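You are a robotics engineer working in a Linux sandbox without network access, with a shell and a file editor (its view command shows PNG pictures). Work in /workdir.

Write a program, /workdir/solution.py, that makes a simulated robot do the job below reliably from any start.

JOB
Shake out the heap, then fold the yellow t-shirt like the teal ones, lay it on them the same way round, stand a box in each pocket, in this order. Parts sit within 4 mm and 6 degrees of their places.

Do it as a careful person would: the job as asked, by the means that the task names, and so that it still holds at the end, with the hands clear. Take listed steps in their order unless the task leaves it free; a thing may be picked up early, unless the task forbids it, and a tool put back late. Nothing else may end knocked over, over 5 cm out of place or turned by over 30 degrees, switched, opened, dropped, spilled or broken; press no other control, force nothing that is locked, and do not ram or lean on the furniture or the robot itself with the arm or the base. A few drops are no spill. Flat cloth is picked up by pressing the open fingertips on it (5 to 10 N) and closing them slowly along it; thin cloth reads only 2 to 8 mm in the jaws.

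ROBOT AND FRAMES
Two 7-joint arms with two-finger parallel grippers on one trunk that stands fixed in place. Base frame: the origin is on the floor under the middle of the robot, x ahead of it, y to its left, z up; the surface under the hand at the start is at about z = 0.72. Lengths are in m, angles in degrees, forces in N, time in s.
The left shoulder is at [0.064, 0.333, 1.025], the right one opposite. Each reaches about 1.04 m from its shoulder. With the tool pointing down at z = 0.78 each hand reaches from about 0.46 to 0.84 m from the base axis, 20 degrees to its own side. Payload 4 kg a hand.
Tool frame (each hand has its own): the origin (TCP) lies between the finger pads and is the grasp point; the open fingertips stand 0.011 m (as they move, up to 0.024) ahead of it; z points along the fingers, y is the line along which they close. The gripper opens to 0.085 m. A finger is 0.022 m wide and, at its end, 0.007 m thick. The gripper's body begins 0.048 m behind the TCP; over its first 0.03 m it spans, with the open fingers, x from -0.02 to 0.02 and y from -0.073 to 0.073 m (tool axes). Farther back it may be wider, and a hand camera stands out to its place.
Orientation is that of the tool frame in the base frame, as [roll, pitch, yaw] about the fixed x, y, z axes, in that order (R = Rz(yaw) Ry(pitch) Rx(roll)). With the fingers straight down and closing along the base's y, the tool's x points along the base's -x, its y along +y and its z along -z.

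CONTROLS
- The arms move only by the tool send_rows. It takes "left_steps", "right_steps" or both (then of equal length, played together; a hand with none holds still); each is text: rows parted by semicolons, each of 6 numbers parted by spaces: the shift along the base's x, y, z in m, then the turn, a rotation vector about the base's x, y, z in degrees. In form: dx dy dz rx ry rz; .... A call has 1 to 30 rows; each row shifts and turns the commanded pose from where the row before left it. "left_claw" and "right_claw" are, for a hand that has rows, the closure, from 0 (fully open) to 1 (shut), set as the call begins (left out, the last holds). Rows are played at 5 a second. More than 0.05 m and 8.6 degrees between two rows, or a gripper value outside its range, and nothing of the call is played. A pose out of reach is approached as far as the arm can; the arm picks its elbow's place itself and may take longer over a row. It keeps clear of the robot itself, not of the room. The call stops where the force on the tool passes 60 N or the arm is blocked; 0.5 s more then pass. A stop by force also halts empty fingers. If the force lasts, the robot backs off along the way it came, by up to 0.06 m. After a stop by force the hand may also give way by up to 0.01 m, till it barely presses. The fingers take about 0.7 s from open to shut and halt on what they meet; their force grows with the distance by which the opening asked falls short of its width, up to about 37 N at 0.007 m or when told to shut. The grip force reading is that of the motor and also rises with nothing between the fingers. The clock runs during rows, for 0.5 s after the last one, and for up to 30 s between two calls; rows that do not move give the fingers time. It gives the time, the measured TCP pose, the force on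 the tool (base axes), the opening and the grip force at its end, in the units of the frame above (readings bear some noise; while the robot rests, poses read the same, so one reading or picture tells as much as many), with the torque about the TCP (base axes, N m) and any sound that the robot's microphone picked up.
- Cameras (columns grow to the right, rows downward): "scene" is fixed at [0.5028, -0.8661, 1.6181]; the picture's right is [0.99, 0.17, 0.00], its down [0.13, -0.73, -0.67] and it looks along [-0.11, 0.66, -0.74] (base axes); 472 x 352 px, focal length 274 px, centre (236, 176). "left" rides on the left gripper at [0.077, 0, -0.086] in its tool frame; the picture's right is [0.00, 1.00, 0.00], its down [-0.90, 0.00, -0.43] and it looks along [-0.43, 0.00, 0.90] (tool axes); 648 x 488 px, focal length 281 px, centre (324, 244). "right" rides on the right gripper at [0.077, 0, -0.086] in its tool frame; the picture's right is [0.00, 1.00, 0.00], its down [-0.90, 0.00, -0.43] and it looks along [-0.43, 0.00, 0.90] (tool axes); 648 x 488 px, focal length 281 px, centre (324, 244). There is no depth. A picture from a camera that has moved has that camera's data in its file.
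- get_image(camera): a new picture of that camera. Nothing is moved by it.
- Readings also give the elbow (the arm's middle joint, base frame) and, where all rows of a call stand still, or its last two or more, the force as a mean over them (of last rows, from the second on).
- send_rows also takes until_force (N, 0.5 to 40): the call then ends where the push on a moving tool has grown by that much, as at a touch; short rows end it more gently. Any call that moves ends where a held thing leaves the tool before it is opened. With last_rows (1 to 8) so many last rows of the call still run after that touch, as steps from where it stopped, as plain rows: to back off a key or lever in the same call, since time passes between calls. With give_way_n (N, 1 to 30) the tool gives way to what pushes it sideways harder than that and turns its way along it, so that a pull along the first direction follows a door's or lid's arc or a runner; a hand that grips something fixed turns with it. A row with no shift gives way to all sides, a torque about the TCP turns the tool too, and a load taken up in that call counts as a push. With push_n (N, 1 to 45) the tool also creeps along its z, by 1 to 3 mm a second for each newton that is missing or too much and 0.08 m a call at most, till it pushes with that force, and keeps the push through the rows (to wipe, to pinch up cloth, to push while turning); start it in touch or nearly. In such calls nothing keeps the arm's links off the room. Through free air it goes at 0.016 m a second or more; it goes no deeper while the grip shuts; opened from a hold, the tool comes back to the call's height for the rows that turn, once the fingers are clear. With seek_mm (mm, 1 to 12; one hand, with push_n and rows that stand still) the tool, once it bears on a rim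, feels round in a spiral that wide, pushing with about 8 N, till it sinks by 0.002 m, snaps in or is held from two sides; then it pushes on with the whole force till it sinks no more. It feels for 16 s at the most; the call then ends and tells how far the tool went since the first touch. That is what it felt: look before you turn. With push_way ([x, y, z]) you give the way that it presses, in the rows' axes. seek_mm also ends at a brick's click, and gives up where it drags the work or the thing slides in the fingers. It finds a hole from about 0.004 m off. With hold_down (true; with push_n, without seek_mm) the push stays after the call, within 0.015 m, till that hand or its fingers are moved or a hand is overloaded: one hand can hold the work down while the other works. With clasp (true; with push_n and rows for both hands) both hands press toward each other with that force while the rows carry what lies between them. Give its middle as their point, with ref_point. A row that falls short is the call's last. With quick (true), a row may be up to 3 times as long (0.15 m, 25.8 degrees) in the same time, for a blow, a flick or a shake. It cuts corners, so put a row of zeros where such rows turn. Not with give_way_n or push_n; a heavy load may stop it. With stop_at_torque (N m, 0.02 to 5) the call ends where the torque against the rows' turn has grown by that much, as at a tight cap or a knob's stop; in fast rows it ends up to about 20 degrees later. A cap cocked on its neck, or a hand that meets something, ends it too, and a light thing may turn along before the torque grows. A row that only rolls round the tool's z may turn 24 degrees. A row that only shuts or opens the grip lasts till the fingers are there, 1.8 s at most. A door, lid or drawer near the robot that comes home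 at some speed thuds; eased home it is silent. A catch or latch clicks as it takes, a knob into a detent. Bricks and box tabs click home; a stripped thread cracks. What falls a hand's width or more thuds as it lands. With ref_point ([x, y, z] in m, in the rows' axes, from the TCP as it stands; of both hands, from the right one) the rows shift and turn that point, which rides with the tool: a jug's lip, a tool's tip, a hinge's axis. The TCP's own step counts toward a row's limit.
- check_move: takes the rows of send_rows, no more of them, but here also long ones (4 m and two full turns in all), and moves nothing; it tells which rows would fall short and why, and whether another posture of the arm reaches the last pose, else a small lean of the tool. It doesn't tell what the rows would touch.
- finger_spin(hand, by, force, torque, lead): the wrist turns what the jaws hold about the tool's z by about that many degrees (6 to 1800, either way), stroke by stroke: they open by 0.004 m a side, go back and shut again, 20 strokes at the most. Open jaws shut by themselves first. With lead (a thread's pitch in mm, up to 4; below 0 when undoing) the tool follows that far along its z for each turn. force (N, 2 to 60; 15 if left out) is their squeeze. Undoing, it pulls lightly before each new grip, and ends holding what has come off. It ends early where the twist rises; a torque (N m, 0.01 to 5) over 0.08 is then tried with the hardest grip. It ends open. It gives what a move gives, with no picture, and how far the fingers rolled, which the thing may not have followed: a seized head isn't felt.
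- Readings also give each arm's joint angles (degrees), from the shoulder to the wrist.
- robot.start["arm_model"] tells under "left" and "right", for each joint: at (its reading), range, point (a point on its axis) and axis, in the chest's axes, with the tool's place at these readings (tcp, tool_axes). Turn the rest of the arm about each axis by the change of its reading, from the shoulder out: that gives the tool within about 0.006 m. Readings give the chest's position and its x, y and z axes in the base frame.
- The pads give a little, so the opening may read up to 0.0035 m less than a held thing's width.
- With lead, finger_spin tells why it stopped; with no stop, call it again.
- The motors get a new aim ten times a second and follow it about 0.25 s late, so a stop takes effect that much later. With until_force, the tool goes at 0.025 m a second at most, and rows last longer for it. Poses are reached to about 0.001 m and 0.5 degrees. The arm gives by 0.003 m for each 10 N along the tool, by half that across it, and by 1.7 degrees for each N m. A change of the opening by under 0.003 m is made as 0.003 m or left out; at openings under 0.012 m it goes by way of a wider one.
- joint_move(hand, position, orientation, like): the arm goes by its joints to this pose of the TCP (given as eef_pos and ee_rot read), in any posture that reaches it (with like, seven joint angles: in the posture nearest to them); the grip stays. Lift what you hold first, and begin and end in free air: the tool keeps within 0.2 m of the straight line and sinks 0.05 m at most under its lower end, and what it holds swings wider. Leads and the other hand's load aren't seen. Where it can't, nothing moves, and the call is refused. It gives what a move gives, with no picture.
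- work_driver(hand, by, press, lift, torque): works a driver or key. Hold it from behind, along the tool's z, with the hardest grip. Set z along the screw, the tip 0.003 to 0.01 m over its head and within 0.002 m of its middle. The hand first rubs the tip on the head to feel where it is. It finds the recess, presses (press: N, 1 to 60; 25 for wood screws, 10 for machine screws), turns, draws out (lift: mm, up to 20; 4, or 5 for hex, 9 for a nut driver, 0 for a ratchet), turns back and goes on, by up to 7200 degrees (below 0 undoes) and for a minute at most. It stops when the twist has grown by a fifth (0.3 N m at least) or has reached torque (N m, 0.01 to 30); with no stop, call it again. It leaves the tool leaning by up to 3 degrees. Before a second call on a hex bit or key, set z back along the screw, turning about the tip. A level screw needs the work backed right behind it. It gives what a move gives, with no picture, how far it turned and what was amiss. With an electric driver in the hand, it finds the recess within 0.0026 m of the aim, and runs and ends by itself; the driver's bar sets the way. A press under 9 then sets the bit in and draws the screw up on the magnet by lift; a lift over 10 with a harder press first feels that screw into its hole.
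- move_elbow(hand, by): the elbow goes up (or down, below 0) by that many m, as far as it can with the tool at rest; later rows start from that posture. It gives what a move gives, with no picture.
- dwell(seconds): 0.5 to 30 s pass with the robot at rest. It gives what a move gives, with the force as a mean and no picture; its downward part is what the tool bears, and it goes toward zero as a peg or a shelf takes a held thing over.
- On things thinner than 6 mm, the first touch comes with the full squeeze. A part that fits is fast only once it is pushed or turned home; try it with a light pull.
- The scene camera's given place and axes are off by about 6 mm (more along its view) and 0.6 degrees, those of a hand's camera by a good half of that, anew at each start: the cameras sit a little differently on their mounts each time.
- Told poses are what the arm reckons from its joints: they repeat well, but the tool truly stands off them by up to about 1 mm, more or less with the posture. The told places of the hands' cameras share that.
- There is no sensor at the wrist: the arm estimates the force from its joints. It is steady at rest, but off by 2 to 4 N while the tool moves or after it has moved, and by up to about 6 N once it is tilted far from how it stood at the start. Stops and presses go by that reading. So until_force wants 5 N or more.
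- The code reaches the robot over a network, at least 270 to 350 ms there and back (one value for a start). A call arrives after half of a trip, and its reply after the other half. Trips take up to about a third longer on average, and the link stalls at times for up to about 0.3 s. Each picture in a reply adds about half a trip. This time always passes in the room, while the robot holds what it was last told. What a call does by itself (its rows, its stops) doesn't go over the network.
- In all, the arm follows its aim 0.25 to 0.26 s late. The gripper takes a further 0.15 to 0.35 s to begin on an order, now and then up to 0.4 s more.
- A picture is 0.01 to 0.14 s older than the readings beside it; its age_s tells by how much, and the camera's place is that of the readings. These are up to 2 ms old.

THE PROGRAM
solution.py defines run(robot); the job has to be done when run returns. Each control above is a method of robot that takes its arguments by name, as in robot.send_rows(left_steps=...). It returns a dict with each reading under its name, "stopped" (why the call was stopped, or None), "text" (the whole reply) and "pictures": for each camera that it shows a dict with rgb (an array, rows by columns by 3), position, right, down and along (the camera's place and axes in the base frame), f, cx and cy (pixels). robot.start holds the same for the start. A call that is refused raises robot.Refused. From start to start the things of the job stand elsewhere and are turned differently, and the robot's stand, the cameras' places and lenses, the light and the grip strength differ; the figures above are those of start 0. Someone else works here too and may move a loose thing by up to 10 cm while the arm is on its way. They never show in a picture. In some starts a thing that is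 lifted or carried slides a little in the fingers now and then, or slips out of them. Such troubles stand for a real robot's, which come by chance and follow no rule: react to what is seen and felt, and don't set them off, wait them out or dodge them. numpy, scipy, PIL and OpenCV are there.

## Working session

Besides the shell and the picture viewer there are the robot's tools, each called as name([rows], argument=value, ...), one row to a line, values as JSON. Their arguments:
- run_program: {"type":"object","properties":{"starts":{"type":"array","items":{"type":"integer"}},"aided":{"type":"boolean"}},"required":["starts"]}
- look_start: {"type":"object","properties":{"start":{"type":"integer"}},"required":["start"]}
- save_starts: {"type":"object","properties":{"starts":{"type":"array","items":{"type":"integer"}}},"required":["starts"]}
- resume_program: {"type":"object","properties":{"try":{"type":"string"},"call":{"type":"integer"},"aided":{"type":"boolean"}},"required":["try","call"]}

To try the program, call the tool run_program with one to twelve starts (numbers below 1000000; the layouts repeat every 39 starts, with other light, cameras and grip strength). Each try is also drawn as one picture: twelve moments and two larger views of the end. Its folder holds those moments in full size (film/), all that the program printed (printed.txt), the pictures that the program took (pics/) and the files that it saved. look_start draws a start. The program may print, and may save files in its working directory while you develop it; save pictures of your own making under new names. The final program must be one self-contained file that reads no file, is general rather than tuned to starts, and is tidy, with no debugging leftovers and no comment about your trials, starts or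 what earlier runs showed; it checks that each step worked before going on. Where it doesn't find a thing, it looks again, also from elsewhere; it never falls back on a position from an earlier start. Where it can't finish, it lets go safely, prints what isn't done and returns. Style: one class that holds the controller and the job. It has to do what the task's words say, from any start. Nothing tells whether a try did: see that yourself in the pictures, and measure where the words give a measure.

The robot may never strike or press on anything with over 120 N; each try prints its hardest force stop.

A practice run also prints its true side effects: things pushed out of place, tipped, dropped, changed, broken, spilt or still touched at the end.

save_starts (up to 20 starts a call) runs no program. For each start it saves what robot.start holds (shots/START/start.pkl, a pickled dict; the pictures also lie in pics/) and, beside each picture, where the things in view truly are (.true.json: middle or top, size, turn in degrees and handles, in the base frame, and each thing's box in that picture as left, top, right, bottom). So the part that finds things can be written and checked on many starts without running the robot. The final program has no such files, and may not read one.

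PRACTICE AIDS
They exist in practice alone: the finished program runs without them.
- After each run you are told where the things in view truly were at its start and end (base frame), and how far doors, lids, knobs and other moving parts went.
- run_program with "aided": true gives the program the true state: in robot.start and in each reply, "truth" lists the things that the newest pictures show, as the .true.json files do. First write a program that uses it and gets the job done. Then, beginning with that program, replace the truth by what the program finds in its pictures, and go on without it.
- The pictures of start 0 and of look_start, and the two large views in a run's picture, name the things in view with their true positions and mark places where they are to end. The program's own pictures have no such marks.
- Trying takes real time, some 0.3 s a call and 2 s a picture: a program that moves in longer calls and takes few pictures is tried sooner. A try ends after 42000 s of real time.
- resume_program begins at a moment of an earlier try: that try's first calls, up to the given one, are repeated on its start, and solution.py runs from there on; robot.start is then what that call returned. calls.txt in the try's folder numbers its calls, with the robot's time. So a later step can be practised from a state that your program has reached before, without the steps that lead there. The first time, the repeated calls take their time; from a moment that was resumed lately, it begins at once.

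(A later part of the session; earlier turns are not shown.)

```bash
cd /workdir/dev; cat src/b_cloth.py | head -420
```

```text
    # ------------------------------------------------------------------ looking about

    def look(self, target, offset, yaw=180, hand="right"):
        """A picture of the target by a hand's camera, from about that offset and at about that yaw.
        No two looks are from quite the same place, so that glare never hides a thing for long."""
        offset = offset + np.r_[self.chance.uniform(-0.02, 0.02, 2), 0]
        grids = np.meshgrid(np.arange(30, 331, 15.0), np.arange(-45, 46, 5.0), np.arange(-60, 46, 5.0), [0, 0.04, 0.08, 0.14])
        *angles, drawn = (g.ravel() for g in grids)
        angles = np.transpose(angles)
        axes = self.frame(angles)
        camera = target + offset + drawn[:, None] * self.unit(self.at(SHOULDER[hand] + 0.45 * X - target, 0) + 1e-6)
        ray = ((target - camera)[:, None] @ axes)[:, 0]
        down, across = np.degrees(np.arctan2(ray[:, :2], ray[:, 2:])).T
        tcp = camera - axes @ CAMERA
        cost = (10 * self.strain(hand, tcp, axes) + abs(down + 8) + 0.4 * abs(across) + 300 * drawn
                + 0.15 * abs(angles[:, 0] - yaw) + 0.2 * np.hypot(angles[:, 1], angles[:, 2])
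                + 0.3 * self.rearing(hand, tcp, axes) + self.crowding(hand, tcp, axes, self.pose(OTHER[hand])))
        self.stand({hand: np.c_[tcp, angles][np.argmin(cost)]})
        return self.picture(hand)

    def find_pile(self, near, distance):
        """Finds the teal pile's middle, and the way that its collars point, away from the print."""
        for shift in (0 * X, 0.12 * X, -0.1 * X, 0.22 * Y, -0.22 * Y):
            self.stand({"right": self.view_pose("right", near + shift, distance, 6)})
            pile = self.patch(self.picture("right"), self.is_teal, self.at(near, PILE_TOP - 0.008), half=0.7, least=0.02)
            if pile and pile.whole:
                badge = pile.points[pile.colour[:, 0] > pile.colour[:, 1]]
                pile = self.rectangle(pile, pile.centre - badge.mean(0) if len(badge) > 30 else X)
                self.pile, self.collar = self.at(pile.origin, PILE_TOP), pile.up
                self.note(f"pile {self.pile.round(3)} {self.azimuth(pile.up):.1f} {pile.length:.3f} {pile.width:.3f}")
                return
        raise self.Failed("the teal pile is not to be seen")

    def survey(self):
        """Finds the pile, and from it the clear table on its left where the shirt is worked."""
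        ahead = np.array([0.54, SHOULDER["right"][1], TABLE])
        self.swing_to("left", self.view_pose("left", ahead * [1, -1, 1], 0.6))
        self.swing_to("right", self.view_pose("right", ahead, 0.6, 6))
        self.find_pile(ahead, 0.6)
        front = self.pile[0] - 0.255
        self.near = float(np.clip(0.31, front + 0.005, front + 0.04))
        self.area = np.array([self.near + 0.22, np.clip(0.15, self.pile[1] + 0.4, self.pile[1] + 0.45), TABLE])

    def parked(self, hand):
        if hand == "right":
            return self.view_pose(hand, self.pile, 0.42, 6)
        place = np.array([0.42, self.area[1] + 0.42, 1.05])
        return self.plan(hand, [(place, -Z)], self.azimuth(place - SHOULDER[hand]) + 90)[0]

    def make_way(self):
        """Takes the right arm to where the left one can reach over the tray."""
        self.stand({"right": self.view_pose("right", self.pile - [0.06, 0.32, 0], 0.42, 6)})

    def see_shirt(self, level=0.003, near=None):
        """The shirt from above, with its edges taken to lie at that level over the table.
        Looks where it should be, then round about, and centres it."""
        spots = [self.area + shift for shift in (0 * X, 0.15 * X + 0.25 * Y, -0.1 * X + 0.25 * Y, -0.45 * Y)]
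        if near is not None:
            spots.insert(0, self.at(near, TABLE))
        for _ in range(8):
            spot = spots.pop(0)
            hand = "left" if spot[1] > self.pile[1] + 0.2 else "right"
            self.stand({hand: self.view_pose(hand, spot, 0.58), OTHER[hand]: self.parked(OTHER[hand])})
            shirt = self.patch(self.picture(hand), self.is_yellow, spot + level * Z, half=0.7)
            if shirt and shirt.whole and np.linalg.norm(shirt.centre - spot) < 0.16:
                return shirt
            if shirt:
                spots.insert(0, self.at(shirt.centre, TABLE))
            if not spots:
                break
        raise self.Failed("the yellow shirt is not to be seen")

    # ------------------------------------------------------------------ handling cloth

    def pinch(self, plans, inward, opening=0.035, level=TABLE, thickness=0):
        """Presses the open fingertips on the cloth at each plan's first pose and shuts them, and again
        farther in where they catch nothing, or less than the thickness of all its layers.
        Over the tray, where the cloth may lie at any height, the hand feels its way down."""
        hands = list(plans)
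        for attempt in range(3):
            poses, openings = {}, dict.fromkeys(hands, opening)
            for h in hands:
                poses[h] = plans[h][0] + np.r_[0.006 * attempt * inward[h], 0, 0, 0]
                poses[h][2] = level + 0.0015 - 0.0008 * attempt + self.finger_drop(self.frame(poses[h][3:]), opening)
            if attempt:
                self.jaws(openings)
            if min(abs(pose[1] - self.pile[1]) for pose in poses.values()) < 0.14:
                self.go({h: [self.raised(poses[h], 0.11)] for h in hands}, openings)
                self.move({h: [poses[h]] for h in hands}, step=0.005, until_force=7)
            else:
                above = {h: np.clip((self.pose(h) - poses[h])[2], 0.02, 0.08) for h in hands}
                self.go({h: [self.raised(poses[h], z) for z in (above[h], 0.01, 0.003, 0)] for h in hands}, openings)
            self.note("press")
            self.jaws(dict.fromkeys(hands, 0))
            self.move({h: [self.shifted(h, 0.012 * Z)] for h in hands}, rest=1)
            self.note("pinched")
            hands = [h for h in hands if not self.holds(h) or attempt == 0 and self.gap(h) < thickness]
            if not hands:
                return
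        raise self.Failed("the fingers did not catch the cloth")

    def holds(self, hand):
        return 0.0011 < self.gap(hand) < 0.028

    def carry(self, ways, **options):
        self.go(ways, **options)
        if not all(self.holds(h) for h in ways):
            raise self.Failed("the cloth slipped from the fingers")

    def release(self, strokes, rise=0.004, draw=2):
        """Opens, strokes each edge down the given way, draws the fingers on out of its layers, and rises."""
        self.jaws(dict.fromkeys(strokes, 0.03))
        self.go({h: [self.eased(h, share * stroke + z * Z) for share, z in ((1, rise), (draw, 0.04), (draw, 0.11))]
                 for h, stroke in strokes.items()}, step=0.03)

    def shake(self, hands):
        """Flicks what hangs from the hands up and down, and lets it come to rest."""
        rows = np.outer([1, 0, -1, 0] * 2 + [0] * 3, FLICK)
        if self.send(dict.fromkeys(hands, rows), quick=True) or not all(self.holds(h) for h in hands):
            raise self.Failed("the cloth slipped from the fingers")

    def stretch(self, span):
        """Draws the hands apart till the cloth between them is taut, as it should be at about that span."""
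        way = max((span - (self.pose("left") - self.pose("right"))[1]) / 2, 0.03)
        self.move({h: [self.shifted(h, way * SIDE[h] * Y)] for h in HANDS}, step=0.005, until_force=5)
        self.note("stretch")
        self.carry({h: [self.shifted(h, -0.003 * SIDE[h] * Y)] for h in HANDS})

    def hang_and_drag(self, tip):
        """Lifts the shirt by one tip with the left hand, shakes it, and draws it out leftward along the table."""
        grasp = self.at(tip.place + 0.022 * tip.inward, TABLE)
        line = [(-0.23, 1.23), (-0.20, 1.15), (0.15, 0.80), (0.225, TABLE + 0.015)]
        points = [(grasp, -Z), (self.at(0.75 * grasp + 0.25 * self.area, 1.05), -Z), (self.at(self.area - 0.04 * X, 1.33), -Z)]
        points += [(self.at(self.area + y * Y, z), -Z) for y, z in line]
        plan = self.plan("left", points, self.azimuth(tip.inward) + 90, slack=45)
        if grasp[1] < self.pile[1] + 0.24:
            self.make_way()
        self.pinch({"left": plan}, {"left": tip.inward})
        self.carry({"left": [plan[1], plan[2] - FLICK]})
        self.shake(["left"])
        self.carry({"left": plan[3:]}, step=0.04)
        self.release({"left": 0.01 * Y})

    def hang(self, tips, inset, height, taut):
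        """Lifts the shirt by two tips at the table's near side, stretches it and shakes it."""
        tips = dict(zip(HANDS, sorted(tips, key=lambda tip: -tip.place[1])))
        left, right = grasps = [self.at(tips[h].place + inset * tips[h].inward, TABLE) for h in HANDS]
        span = np.linalg.norm(left - right) - 0.01
        turn = np.clip(90 - self.azimuth(left - right), -60, 60)
        line = [((left + right)[0] / 4 + self.near / 2, 0.65 * height), (self.near - 0.02 + FLICK[0], height + FLICK[2])]
        points = {h: [(grasp, -Z)] + [(np.array([x, self.area[1] + SIDE[h] * span / 2, TABLE + z]), -Z, turn) for x, z in line]
                  for h, grasp in zip(HANDS, grasps)}
        plans = self.plan_both(points, -turn, slack=30)
        self.pinch(plans, {h: tips[h].inward for h in HANDS})
        self.carry({h: [plans[h][1], plans[h][2] - FLICK] for h in HANDS})
        self.stretch(taut)
        self.shake(HANDS)
        self.note("hanging")

    def lay(self, line, step=0.04):
        """Takes both hands along a line of (x from the near side, height over the table)."""
        self.carry({h: [self.fit(h, np.array([self.near + x, self.fingertips(h)[1], TABLE + z]), -Z, self.pose(h)[3])[0]
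                        for x, z in line] for h in HANDS}, step=step)

    # ------------------------------------------------------------------ shaking out

    def lay_by_sleeves(self, *tips):
        """Hangs the shirt by two tips far apart, at best the sleeves, and lays it down away from the robot.
        The hands back up as they land, so that the collar, which hangs over, comes to lie outward."""
        self.hang(tips, inset=0.02, height=0.40, taut=0.46)
        self.lay([(-0.06, 0.33), (0.17, 0.11), (0.24, 0.09)])
        self.lay([(0.24, 0.085), (0.235, 0.06), (0.205, 0.012), (0.25, 0.012)], step=0.025)
        self.release(dict.fromkeys(HANDS, 0 * X))

    def lay_by_hem(self, *tips):
        """Hangs the shirt by the hem's corners, so that any tuck falls out, and lays it down toward the robot.
        The hands near each other as they let go, since a taut hem stays on fingers that have got inside it."""
        self.hang(tips, inset=0.026, height=0.47, taut=0.32)
        self.lay([(0.37, 0.47), (0.4, 0.42), (0.1, 0.06), (0.035, 0.012)])
        self.release({h: -0.022 * X - 0.014 * SIDE[h] * Y for h in HANDS}, draw=1.7)

    def flat_frame(self, shirt, hem):
        """The shirt's frame if its body lies open and square from the hem to the collar, else None."""
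        if not hem.square or hem.up[0] < 0.8 or self.body_cover(shirt, hem) < 0.94:
            return None
        neck = self.find_neck(shirt)
        up = self.unit(neck.origin - hem.origin) if neck else hem.up
        frame = SimpleNamespace(origin=hem.origin, up=up, across=np.cross(Z, up))
        lack = max(BODY_LENGTH + np.interp(abs(u), *NECK_LINE.T) - self.end(shirt, frame, 1, u, 0.005)
                   for u in np.linspace(-0.12, 0.12, 9))
        self.note(f"flat lack={lack:.3f} bent={up @ hem.across:.3f}")
        return frame if lack < 0.018 and abs(up @ hem.across) < 0.07 else None

    def sleeve(self, shirt, frame, side, upward=0):
        """The outermost point of the sleeve on one side, or one more toward its upper edge."""
        us, vs = self.local(shirt.outline, frame)
        return SimpleNamespace(place=shirt.outline[np.argmax(side * us + upward * vs - 9 * (vs < 0.22))], inward=-side * frame.across)

    def next_step(self, shirt, hem, face_up, done):
        """What to do with a shirt that does not lie flat yet, and by which tips. It comes to lie on its face
        if the left hand has the wearer's left side. What has hung lowest is a tip of a single layer."""
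        tips = self.corners(shirt)
        tips = tips if len(tips) > 1 else self.corners(shirt, bluntest=179)

        def outermost(way):
            return max(tips, key=lambda tip: tip.place @ way)

        def apart(tip, other):
            return np.linalg.norm(tip.place - other.place)

        def merit(tip):
            sharp = 0.0004 * (80 - max(tip.angle, 80))
            if done == ["heap"]:
                return sharp + np.linalg.norm(tip.place - shirt.centre) + 0.12 * tip.place[0]
            beyond_reach = 0.01 * max(self.fit("left", self.at(tip.place, TABLE), -Z, 180)[1] - 45, 0)
            way = {"fold": Y - X, "drag": -Y}.get(done[-1], -X)
            return sharp + tip.place @ way + self.chance.uniform(0, 0.03) - beyond_reach

        if hem and done != ["heap"]:
            sleeves = [self.sleeve(shirt, hem, side) for side in (1, -1)]
            if face_up or hem.up[0] < 0.8 or len(done) > 6:
                return "drag", [sleeves[face_up]]
            if done[-1] == "hem" and (hem.square or done[-2] == "hem"):
                return "sleeves", sleeves
            return "hem", hem.tips
        if done == ["drag"] and np.ptp(shirt.outline[:, 1]) > 0.38:
            return "sleeves", [outermost(Y), max(tips, key=lambda tip: apart(tip, outermost(Y)) - 0.27 * tip.place[0])]
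        if done == ["drag", "sleeves"] and shirt.area > 0.044:
            lowest = outermost(-X)
            if any(0.065 < apart(tip, lowest) < 0.1 for tip in tips):       # the two corners of a cuff
                return "sleeves", [lowest, max(tips, key=lambda tip: apart(tip, lowest))]
            if 0.17 < apart(outermost(Y), lowest) < 0.34:
                return "hem", [lowest, outermost(Y)]
        return "drag", [max(tips, key=merit)]

    def shake_out(self, state):
        """Works the shirt, a "heap" or a failed "fold", till it lies flat on its face, collar away.
        Returns it, and its frame."""
        steps = {"drag": self.hang_and_drag, "sleeves": self.lay_by_sleeves, "hem": self.lay_by_hem}
        done = [state]
        for _ in range(self.v.get("turns", 24)):
            shirt = self.see_shirt()
            hem = self.find_hem(shirt)
            face_up = bool(hem and self.body_cover(shirt, hem) > 0.88 and self.print_share(shirt, hem, 0.15, 0.35) > 0.02)
            self.note(f"state {done} area={shirt.area:.3f} up={face_up} " + (f"square={hem.square} cover={self.body_cover(shirt, hem):.3f}" if hem else ""))
            if hem and not face_up and done != ["heap"] and (frame := self.flat_frame(shirt, hem)):
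                return shirt, frame
            step, tips = self.next_step(shirt, hem, face_up, done)
            try:
                steps[step](*tips)
                done = [step] if step == "drag" else done + [step]
            except self.Failed as trouble:
                print(trouble)
                self.let_go()
                done = done if done == ["heap"] else done + ["failed"]
        raise self.Failed("the shirt would not lie flat")

    def let_go(self):
        """Lowers whatever cloth is still held onto the clear table, opens and rises."""
        holding = [h for h in HANDS if self.holds(h)]
        empty = [h for h in HANDS if h not in holding]
        if empty:
            self.move({h: [self.eased(h, 0.05 * Z), self.parked(h)] for h in empty})
        if holding:
            middle = np.mean([self.fingertips(h) for h in holding], axis=0)
            if middle[2] > TABLE + 0.08:
                shift = self.at(self.area - middle, 0)
                self.move({h: [self.eased(h, shift), self.eased(h, shift + (TABLE + 0.08 - middle[2]) * Z)]
                           for h in holding})
            self.jaws(dict.fromkeys(holding, 0.04))
            self.move({h: [self.eased(h, z * Z - 0.012 * SIDE[h] * Y) for z in (0.02, 0.12)] for h in holding})

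    # ------------------------------------------------------------------ folding

    def arc(self, grasp, landing, height, lean, side_lean=0 * X):
        """Fingertip points that turn a flap over from grasp to landing."""
        back = self.unit(self.at(grasp - landing, 0))
        points = []
        for share in np.linspace(0, 1, 9):
            place = grasp + (landing - grasp) * (1 - np.cos(np.pi * share)) / 2 + height * np.sin(np.pi * share) * Z
            points.append((place, self.unit(self.slant(back, lean * share) + side_lean)))
        return points

    def edge(self, shirt, frame, side, v, band=0.012):
        """How far the outline reaches to one side at the height v."""
        us, vs = self.local(shirt.outline, frame)
        there = abs(vs - v) < band
        if not there.any():
            raise self.Failed("the shirt is not where it was")
        return (side * us[there]).max()

    def end(self, shirt, frame, sign, u, band=0.012):
        """The height v to which the outline reaches toward the collar (sign 1) or the other way (-1), at u."""
        return sign * self.edge(shirt, SimpleNamespace(origin=frame.origin, up=frame.across, across=frame.up), sign, u, band)

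    def middle(self, shirt, frame, v):
        return (self.edge(shirt, frame, 1, v) - self.edge(shirt, frame, -1, v)) / 2

    def profile(self, shirt, frame):
        us, vs = self.local(shirt.outline, frame)
        ticks = np.arange(vs.min() + 0.02, vs.max() - 0.01, 0.045)
        self.note(f"v {vs.min():.3f} {vs.max():.3f} u+ {[int(1000 * self.edge(shirt, frame, 1, v)) for v in ticks]} u- {[int(1000 * self.edge(shirt, frame, -1, v)) for v in ticks]}")

    def see_crease(self, frame, side):
        """The shirt with one side turned over, and its frame taken anew from that crease."""
        shirt, outward = self.see_shirt(0.008, frame.origin + 0.21 * frame.up), side * frame.across
        self.profile(shirt, frame)
        crease = self.fit_line(np.array([frame.origin + v * frame.up + self.edge(shirt, frame, side, v) * outward
                                         for v in np.arange(0.03, 0.38, 0.03)]))
        if crease.rough > 0.012 or abs((crease.middle - frame.origin) @ outward - FOLD_LINE) > 0.035:
            raise self.Failed("the side is not folded straight")
        across = np.cross(Z, crease.way)
        frame = SimpleNamespace(origin=crease.middle - side * FOLD_LINE * across, up=crease.way, across=across)
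        frame.origin += self.end(shirt, frame, -1, 0, 0.03) * frame.up
        return shirt, frame

    def fold_side(self, shirt, frame, side):
        """Turns one side over by its hem corner and its sleeve: first the right one (side -1), then the left."""
        outward = side * frame.across
        sleeve = min(self.local(self.sleeve(shirt, frame, side, 0.35).place, frame)[1] - 0.008, 0.35)
        arcs = []
        for v, beyond, lands in ((sleeve, 0.004, 0.018 + 0.002 * side), (0.028, 0.009, 0.012)):
            line = FOLD_LINE + beyond - 0.003 * side
            u = self.edge(shirt, frame, side, v, 0.004) - 0.014
            base = self.at(frame.origin + v * frame.up, TABLE)
            arcs.append(self.arc(base + u * outward, base + (2 * line - u + 0.012) * outward + lands * Z,
                                 0.75 * (u - line), 45))
        far, near = HANDS[::side]
        plans = self.plan_both({far: arcs[0], near: arcs[1]}, self.azimuth(outward), camera=X)
        self.go({far: [self.eased(far, 0.2 * Z, plans[far][0])] * 2,
                 near: [self.eased(near, shift, plans[near][0]) for shift in (0.07 * Z - 0.16 * outward, 0.02 * Z)]})
        self.pinch(plans, dict.fromkeys(HANDS, -outward))
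        self.carry({h: plan[1:] for h, plan in plans.items()})
        self.release(dict.fromkeys(HANDS, -0.03 * outward))
        self.go({far: [self.eased(far, 0.14 * Z + 0.22 * side * Y)]})
        return self.see_crease(frame, side)

    def bring_into_reach(self, shirt, frame):
        """Where the right hand could not take the hem's left corner squarely, both press on the folded
        right side and slide the shirt toward the tray."""
        x, y, _ = frame.origin + 0.028 * frame.up + (self.edge(shirt, frame, 1, 0.028) - 0.014) * frame.across - SHOULDER["right"]
        shift = min(y - np.sqrt(0.69 ** 2 - x ** 2), shirt.outline[:, 1].min() - self.pile[1] - 0.155)
        if shift < 0.035:
            return shirt, frame
        places = {h: self.at(frame.origin + v * frame.up - (FOLD_LINE - 0.03) * frame.across, TABLE + 0.0025)
                  for h, v in (("right", 0.32), ("left", 0.06))}
        plans = self.plan_both({h: [(place, -Z), (place - shift * Y, -Z)] for h, place in places.items()},
                               self.azimuth(frame.across), camera=X)
        self.go({"right": [self.eased("right", 0.2 * Z, plans["right"][0])] * 2,
                 "left": [self.eased("left", way, plans["left"][0]) for way in (0.07 * Z + 0.16 * Y, 0.05 * Z)]})
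        self.go({h: [self.raised(plans[h][0], z) for z in (0.04, 0.01, 0)] for h in HANDS}, dict.fromkeys(HANDS, 0))
        self.note("slide")
        self.go({h: plans[h][1:] for h in HANDS}, step=0.02)
        self.note("slid")
        self.go({h: [self.eased(h, 0.07 * Z)] for h in HANDS})
        self.go({"right": [self.eased("right", 0.18 * Z - 0.15 * Y)]})
        frame.origin -= shift * Y
        return self.see_crease(frame, -1)

    def fold_half(self, shirt, frame):
        """Turns the collar end over onto the hem, a little short of it, so that the hem bears the collar."""
        plans = {}
        for h in HANDS:
            u, hem_u = (self.middle(shirt, frame, v) + out * SIDE[h] for v, out in ((0.34, 0.068), (0.04, 0.072)))
            grasp = frame.origin + u * frame.across + (self.end(shirt, frame, 1, u, 0.003) - 0.014) * frame.up
            landing = frame.origin + hem_u * frame.across + 0.045 * frame.up
            points = self.arc(self.at(grasp, TABLE), self.at(landing, TABLE + 0.018), 0.125, 20, -0.12 * SIDE[h] * Y)
            plans[h] = self.plan(h, points, self.azimuth(frame.up), slack=45, camera=SIDE[h] * Y, flip=True)
        self.pinch(plans, dict.fromkeys(HANDS, -frame.up), level=TABLE + 0.001)
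        self.carry({h: plan[1:] for h, plan in plans.items()})
        self.note("half")
        self.release(dict.fromkeys(HANDS, -0.045 * frame.up), rise=0.003, draw=1)
        shirt = self.see_shirt(0.013, frame.origin + 0.11 * frame.up)
        self.profile(shirt, frame)
        return self.packet(shirt, -frame.up, slack=0.003)

    def rectangle(self, patch, up):
        """The smallest rectangle round a patch, as a frame at its middle that points about the way of up."""
        middle, sizes, angle = cv2.minAreaRect(patch.outline[:, :2].astype(np.float32))
        quarters = round((self.azimuth(up) - angle) / 90)
        up = self.way(angle + 90 * quarters)
        return SimpleNamespace(origin=self.at(middle, patch.centre[2]), up=up, across=np.cross(Z, up),
                               length=sizes[quarters % 2], width=sizes[1 - quarters % 2], filled=patch.area / np.prod(sizes))

    def sticking_out(self, patch, frame):
        """How far the patch reaches beyond the run of any of its four sides."""
        us, vs = self.local(patch.points, frame)
        return max(out.max() - np.median([out[abs(along - x) < 0.004].max(initial=0) for x in np.linspace(-0.07, 0.07, 11)])
                   for out, along in ((vs, us), (-vs, us), (us, vs), (-us, vs)))

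    def packet(self, shirt, up, slack):
        """The frame of the folded shirt. It has to be square and of the pile's size, give or take some slack,
        with its print on top and in the middle, and the collar spread out above that."""
        packet = self.rectangle(shirt, up)
        badge = self.find_badge(shirt, packet)
        if badge is None:
            raise self.Failed("the shirt's front does not lie smooth on top")
        packet.crease, packet.shoulders = self.end(shirt, packet, -1, badge[0], 0.03), badge[1] + BADGE_TO_SHOULDER
        packet.hem = packet.crease + BADGE_TO_HEM - (badge[1] - packet.crease)
        room = min(self.end(shirt, packet, 1, badge[0] + u) for u in (0.05, -0.05)) - packet.shoulders
        self.note(f"packet {packet.origin.round(3)} {self.azimuth(packet.up):.0f} L={packet.length:.3f} W={packet.width:.3f} filled={packet.filled:.2f} u={badge[0]:.3f} d={badge[1] - packet.crease:.3f} room={room:.3f} out={self.sticking_out(shirt, packet):.3f}")
        if abs([packet.length, packet.width] - FOLDED).max() > 0.018 + slack:
            raise self.Failed("the folded shirt is not of the pile's size")
        if packet.filled < 0.9 - 3 * slack or self.sticking_out(shirt, packet) > 0.015 + slack:
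            raise self.Failed("the folded shirt is not square")
        if abs(badge[0]) > 0.018 + slack or not -0.01 - slack < room < 0.04:
            raise self.Failed("the collar does not lie as it should")
        return packet

    # ------------------------------------------------------------------ laying the shirt on the pile

    def turn_round(self, packet):
        """Presses the open fingertips on the folded shirt and turns it on the table till it lies as the
        teal ones do, where both hands reach it well. The fingers stand aslant and turn the way that
        draws the crease and the collar along rather than pushes them."""
        start = self.at(packet.origin, TABLE)
        end = np.array([self.near + 0.13, np.clip(0, self.pile[1] + 0.33, self.area[1]), TABLE])
        hand = "left" if start[1] > 0 else "right"
        turn = self.wrap(self.azimuth(self.collar) - self.azimuth(packet.up) - 180) - 180 * SIDE[hand]
```

```bash
cd /workdir/dev; sed -n 420,500p src/b_cloth.py; cat src/z_dev.py src/x11.py src/x12.py; cat fv.py
```

```text
        turn = self.wrap(self.azimuth(self.collar) - self.azimuth(packet.up) - 180) - 180 * SIDE[hand]
        yaw = self.azimuth(packet.up) + 58 * SIDE[hand]
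        poses = np.linspace(np.r_[start, yaw, 0, 0], np.r_[end, yaw + turn, 0, 0], 7)
        poses[:, 2] += self.finger_drop(self.frame(poses[0, 3:]), MAX_OPENING) + 0.005
        self.stand({OTHER[hand]: self.parked(OTHER[hand]), hand: self.raised(poses[0], 0.1)})
        self.go({hand: [self.raised(poses[0], 0.025), poses[0]]}, step=0.02)
        self.note(f"spin {self.now[hand + '_wrist_force']}")
        self.go({hand: poses[1:]})
        self.go({hand: [self.eased(hand, 0.12 * Z)]})
        return self.see_shirt(0.013, end)

    def lay_on_pile(self, shirt):
        """Lifts the folded shirt by both shoulders, all layers together, and lays it out over the pile
        from its crease. The fingers lean outward as they land, so that the edge is not tucked under."""
        packet = self.packet(shirt, self.collar, slack=0.005)
        self.find_pile(self.pile, 0.42)
        turn = self.wrap(self.azimuth(self.collar) - self.azimuth(packet.up))
        if abs(turn) > 30:
            raise self.Failed("the shirt did not turn round")
        middle = self.middle(shirt, packet, 0.04)
        edges = {h: min(self.end(shirt, packet, 1, middle + 0.067 * SIDE[h], 0.006), packet.hem + 0.003) for h in HANDS}
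        opening = max(max(edges.values()) - packet.shoulders, 0.008) + 0.04
        plans = {}
        for h in HANDS:
            u, splay = 0.067 * SIDE[h], -0.12 * SIDE[h] * Y
            v = edges[h] + 0.002 - opening / 2
            hang = v - opening / 2 - packet.crease
            grasp = self.at(packet.origin + (middle + u) * packet.across + v * packet.up, TABLE)
            foot = self.pile - packet.length / 2 * self.collar + (u - 0.002) * np.cross(Z, self.collar)
            points = [(grasp, splay - Z), (grasp - 0.3 * hang * packet.up + 0.6 * hang * Z, splay - Z),
                      (self.at(grasp - 0.6 * hang * packet.up, PILE_TOP + hang + 0.06), splay - Z)]
            end = hang + 0.006
            for x, z, share in ((0, hang + 0.06, 0), (0, hang + 0.012, 0), (0.5 * hang, 0.78 * hang, 0.5),
                                (end - 0.012, 0.052, 1), (end - 0.012, 0.028, 1), (end - 0.006, 0.013, 1), (end, 0.013, 1)):
                points.append((foot + x * self.collar + z * Z, splay + self.slant(self.collar, 18 * share), turn))
            plans[h] = self.plan(h, points, self.azimuth(packet.up), slack=30, camera=SIDE[h] * Y)
        pushed_on = 0.0007 * (abs(plans["left"][-1][4]) - 17)      # by fingers that point ahead, as they leave
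        for pose in plans["left"][3:] + plans["right"][3:]:
            pose[:3] -= pushed_on * self.collar
        self.pinch(plans, dict.fromkeys(HANDS, -packet.up), opening, level=TABLE + 0.002, thickness=0.0045)
        self.carry({h: plans[h][1:4] for h in HANDS}, step=0.035, rest=4)
        self.carry({h: plans[h][4:7] for h in HANDS}, step=0.025)
        self.carry({h: plans[h][7:] for h in HANDS}, step=0.015)
        self.note("laid")
        self.release(dict.fromkeys(HANDS, 0.045 * self.collar), rise=0.012, draw=1)

    def check_pile(self, slack):
        """The shirt has to lie neatly folded on the teal ones, edge over edge and the same way round."""
        self.stand({h: self.parked(h) for h in HANDS})
        picture = self.picture("right")
        shirt = self.patch(picture, self.is_yellow, self.pile + 0.013 * Z, half=0.4)
        if shirt is None or self.patch(picture, self.is_teal, self.pile, half=0.3):
            raise self.Failed("the shirt does not cover the pile")
        us, vs = self.local(shirt.outline, SimpleNamespace(origin=self.pile, up=self.collar, across=np.cross(Z, self.collar)))
        off = np.array([vs.max(), -vs.min(), us.max(), -us.min()]) - np.repeat(FOLDED, 2) / 2
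        self.note(f"on pile {(off * 1e3).round()}")
        self.show()
        turn = self.wrap(self.azimuth(self.packet(shirt, self.collar, slack).up) - self.azimuth(self.collar))
        if abs(off).max() > 0.018 + slack or off[2:].sum() > 0.023 + slack or abs(turn) > 6 + 300 * slack:
            raise self.Failed("the shirt does not lie square on the pile")

    def fold_and_lay(self):
        """Shakes the shirt out, folds it and lays it on the pile. Begins again if that comes out untidy."""
        for state in ["heap"] + ["fold"] * self.v.get("rounds", 4):
            shirt, frame = self.shake_out(state)
            try:
                self.profile(shirt, frame)
                shirt, frame = self.bring_into_reach(*self.fold_side(shirt, frame, -1))
                shirt, frame = self.fold_side(shirt, frame, 1)
                self.lay_on_pile(self.turn_round(self.fold_half(shirt, frame)))
                self.check_pile(slack=0.001)
                return
            except self.Failed as trouble:
                print(trouble)
                self.let_go()
        raise self.Failed("the shirt could not be folded and laid neatly")

    def show(self):
        self.go({"left": [self.fit("left", self.pile + [0, 0.24, 0.06], self.slant(-Y, 63), 90)[0]]})
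        self.picture("left")
        self.go({"left": [self.parked("left")]})

import time
_LOG=open('log.txt','w')
def print(*a):
    _LOG.write(' '.join(str(x) for x in a)+'\n'); _LOG.flush()
KEYS={(-0.047, 0.536): 0, (0.01, 0.445): 1, (0.2, 0.506): 2, (0.042, 0.401): 3, (0.012, 0.524): 4, (0.072, 0.533): 5, (-0.071, 0.522): 6, (-0.01, 0.455): 7, (0.005, 0.472): 8, (0.039, 0.489): 9, (0.009, 0.47): 10, (0.063, 0.451): 11, (0.074, 0.523): 12, (0.065, 0.47): 13, (-0.041, 0.434): 14, (0.039, 0.44): 15, (-0.017, 0.471): 16, (0.019, 0.491): 17, (-0.008, 0.472): 18, (0.05, 0.449): 19, (0.041, 0.488): 20, (-0.079, 0.208): 21, (-0.003, 0.499): 22, (0.087, 0.497): 23, (0.002, 0.47): 24, (0.026, 0.421): 25, (-0.032, 0.334): 26, (0.015, 0.464): 27, (0.08, 0.499): 28, (0.066, 0.458): 29, (-0.003, 0.545): 30, (-0.051, 0.468): 31, (0.115, 0.452): 32, (0.021, 0.519): 33, (0.071, 0.527): 34, (0.058, 0.494): 35, (0.021, 0.497): 36, (-0.029, 0.523): 37, (0.0, 0.448): 38}
class Spy:
    def __init__(s,r): s.r=r; s.start=r.start; s.Refused=r.Refused; s.n=0; s.cloth=True; s.truth=r.start.get('truth')
    def __getattr__(s,k):
        def f(**a):
            s.n+=1; o=getattr(s.r,k)(**a)
            if k=='get_image':
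                s.truth=o.get('truth'); T=[t for t in s.truth or [] if t['name'].startswith('yellow')]
                T and s.cloth and print('  #%d pic'%s.n,a['camera'],'open',T[0]['lies_open'],'top',T[0]['top_z'],'mid',T[0]['centre'],'size',np.linalg.norm(np.diff(np.array(T[0]['corners'])[:3,:2],axis=0),axis=1).round(3),'neck',T[0]['neck'],*([T[0]['corners']] if T[0]['top_z']>.78 and T[0]['lies_open']>.22 else []))
            else:
                odd=[q[:60] for q in o if 'out of reach' in q or 'short' in q]
                if odd or o['stopped'] and 'as was asked' not in o['stopped']: print('  #%d !!'%s.n,odd,(o['stopped'] or '')[:90],*[np.round(o[h+'_joint angles']).astype(int).tolist() for h in HANDS])
            return o
        return f
class Dev(Job):
    def fill_pockets(s): s.robot.cloth=False; Job.fill_pockets(s); s.robot.cloth=True
    def peek(s,c='left'): print('  #%d peek'%(s.robot.n+1)); s.robot.get_image(camera=c)
    def note(s,tag):
        o=s.now; print('#%d t=%.0f'%(s.robot.n,o['time']),tag,*['| %s %s F%s gap %.4f j%s'%(h[0],np.round(s.pose(h)*[1e3,1e3,1e3,1,1,1]).astype(int).tolist(),np.round(o[h+'_wrist_force']).astype(int).tolist(),o[h+'_finger_gap'],np.round(o[h+'_joint angles'][2::2]+o[h+'_joint angles'][5:6]).astype(int).tolist()) for h in HANDS if o[h+'_finger_gap']<0.075])
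    def held(s,prior,box,grasp):
        import pickle
        T=[t for t in s.robot.truth or [] if t['name']=='wafer cube box']; q=min(T,key=lambda q:np.linalg.norm(q['centre']-box.centre)) if T else None
        s.dump=getattr(s,'dump',[])+[dict(n=s.robot.n,prior=prior,box=box,grasp=SimpleNamespace(**vars(grasp)),pose=s.pose('right'),true=q,mount=s.mount['right'],block=s.block)]; pickle.dump(s.dump,open('held.pkl','wb'))
        R=s.frame(s.pose('right')[3:])
        s.note(f"held {((box.centre-prior.centre)@R*1e3).round(1)} {Rotation.from_matrix(R.T@box.axes@prior.axes.T@R).as_rotvec(degrees=True).round(0)} {box.share:.2f} "+(f"err {((box.centre-q['centre'])@R*1e3).round(1)} tilt {np.degrees(np.arccos(box.axes[2,2])):.0f}/{q['tilt']}" if q else ''))
    def report(s,box,cost,grasp,goal):
        T=[t for t in s.robot.truth or [] if t['name']=='wafer cube box']; e=''
        if T: q=min(T,key=lambda q:np.linalg.norm(q['centre']-box.centre)); e='err %s yaw %d truetilt %d'%(((box.centre-q['centre'])*1e3).round(1),s.wrap(s.azimuth(box.axes[:,0])-q['yaw'],180),q['tilt'])
        print('box',box.centre.round(3),'tilt %d share %.2f'%(np.degrees(np.arccos(box.axes[2,2])),box.share),e,'cost %.0f'%cost,*([] if goal is None else [goal.pocket,round(grasp.width,3),*[np.round(s.as_pose(*s.tool_for(b,grasp))*[1e3,1e3,1e3,1,1,1]).astype(int).tolist() for b in (box,goal)]]))
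def which(o): return min(KEYS.items(),key=lambda kv:abs(kv[0][0]-o['left_eef_pos'][1])+abs(kv[0][1]-o['right_eef_pos'][0]))[1]
def resumed(robot,tx,ty,**v):
    j=Dev(Spy(robot)); j.v=v; j.collar=X; j.pile=np.array([tx+0.052,ty+0.003,PILE_TOP]); front=j.pile[0]-0.255
    j.near=float(np.clip(0.31,front+0.005,front+0.04)); j.area=np.array([j.near+.22,np.clip(0.2,j.pile[1]+0.41,j.pile[1]+0.45),TABLE]); return j
def run(robot):
    j=Dev(Spy(robot)); j.v=dict(turns=9,rounds=2); print('real',time.time()); first=[1]
    def check(slack):
        Job.check_pile(j,slack); print('real',time.time())
        if first and first.pop() and (j.pile[1]<-.5 or j.pile[1]>-.1 or j.pile[0]>.65 or j.pile[0]<.48): raise j.Failed('FORCED redo')
    j.check_pile=check; j.work(); j.note('end'); print('real',time.time())
def run(robot):
    j=Dev(Spy(robot)); j.v=dict(turns=8,rounds=1); print('real',time.time())
    def check(slack):
        Job.check_pile(j,slack); print('real',time.time()); raise j.Failed('FORCED redo')
    def shake(state):
        r=Job.shake_out(j,state)
        if state=='fold': print('FLAT AGAIN'); raise j.Failed('enough')
        return r
    j.check_pile=check; j.shake_out=shake; j.work(); j.note('end'); print('real',time.time())
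from off import *
import re
# fv.py run starts [which round: 0 first, -1 last] : flat, side1, side2, packet, spun, on pile (top), side view
J=mod('a_core.py').Job(NS(start={})); ims=[]; n=int(sys.argv[4]) if len(sys.argv)>4 else 260; which=int(sys.argv[3]) if len(sys.argv)>3 else 0
for s in sys.argv[2].split(','):
    run=f'{sys.argv[1]}_start{s}'; S=shots(run); t=tray(int(s)); L=open(f'../runs/{run}/log.txt').read().split('\n'); r=[]
    near=lambda k,c='':S[min((q for q in S if c in S[q]),key=lambda q:abs(q-k))]
    st=[i for i,l in enumerate(L) if 'flat lack' in l and ' u+ ' in L[i+1]] or [0]; i0=st[which]; L=L[i0:min([i for i,l in enumerate(L) if i>i0 and ' state ' in l]+[len(L)])]
    ks=sorted({int(l.split()[0][1:]) for l in L if ' u+ ' in l or ' packet ' in l})[:5]
    for k in ks:
        p=pic(J,near(k,'left')); sh=J.patch(p,J.is_yellow,np.array([t[0]+0.05,t[1]+0.45,0.722]),0.7); h=.26 if sh.area>.055 else .16
        r.append(cv2.resize(canvas(J,p,sh.centre,h,h/n)[0],(n,n),interpolation=cv2.INTER_AREA))
    r+=[np.zeros((n,n,3),'u1')]*(5-len(r))
    for k in [int(l.split()[0][1:]) for l in L if 'on pile' in l][:1]:
        r.append(cv2.resize(canvas(J,pic(J,near(k,'right')),[t[0]+.057,t[1],.78],.16,.001)[0],(n,n),interpolation=cv2.INTER_AREA))
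        p=pic(J,near(k+2,'left')); c=J.project(p,np.array([t[0]+.057,t[1],.78])); r.append(cv2.resize(cv2.getRectSubPix(p.rgb[:,:,::-1].copy(),(250,250),(float(c[0]),float(c[1]))),(n,n),interpolation=cv2.INTER_AREA))
    r[0]=r[0].copy(); cv2.putText(r[0],s,(2,12),0,.45,(0,0,200),1); ims+=r+[r[0]*0]*(7-len(r))
grid(ims,7)
```

```bash
cd /workdir/dev; python fv.py 039 117,119,123,149,158,126 0 250 2>&1 | tail -5; cp a.png a1.png;  python fv.py 039 141,143,138,118,130,128 0 250 2>&1 | tail -5; cp a.png a2.png
```

```text
(no output)
```

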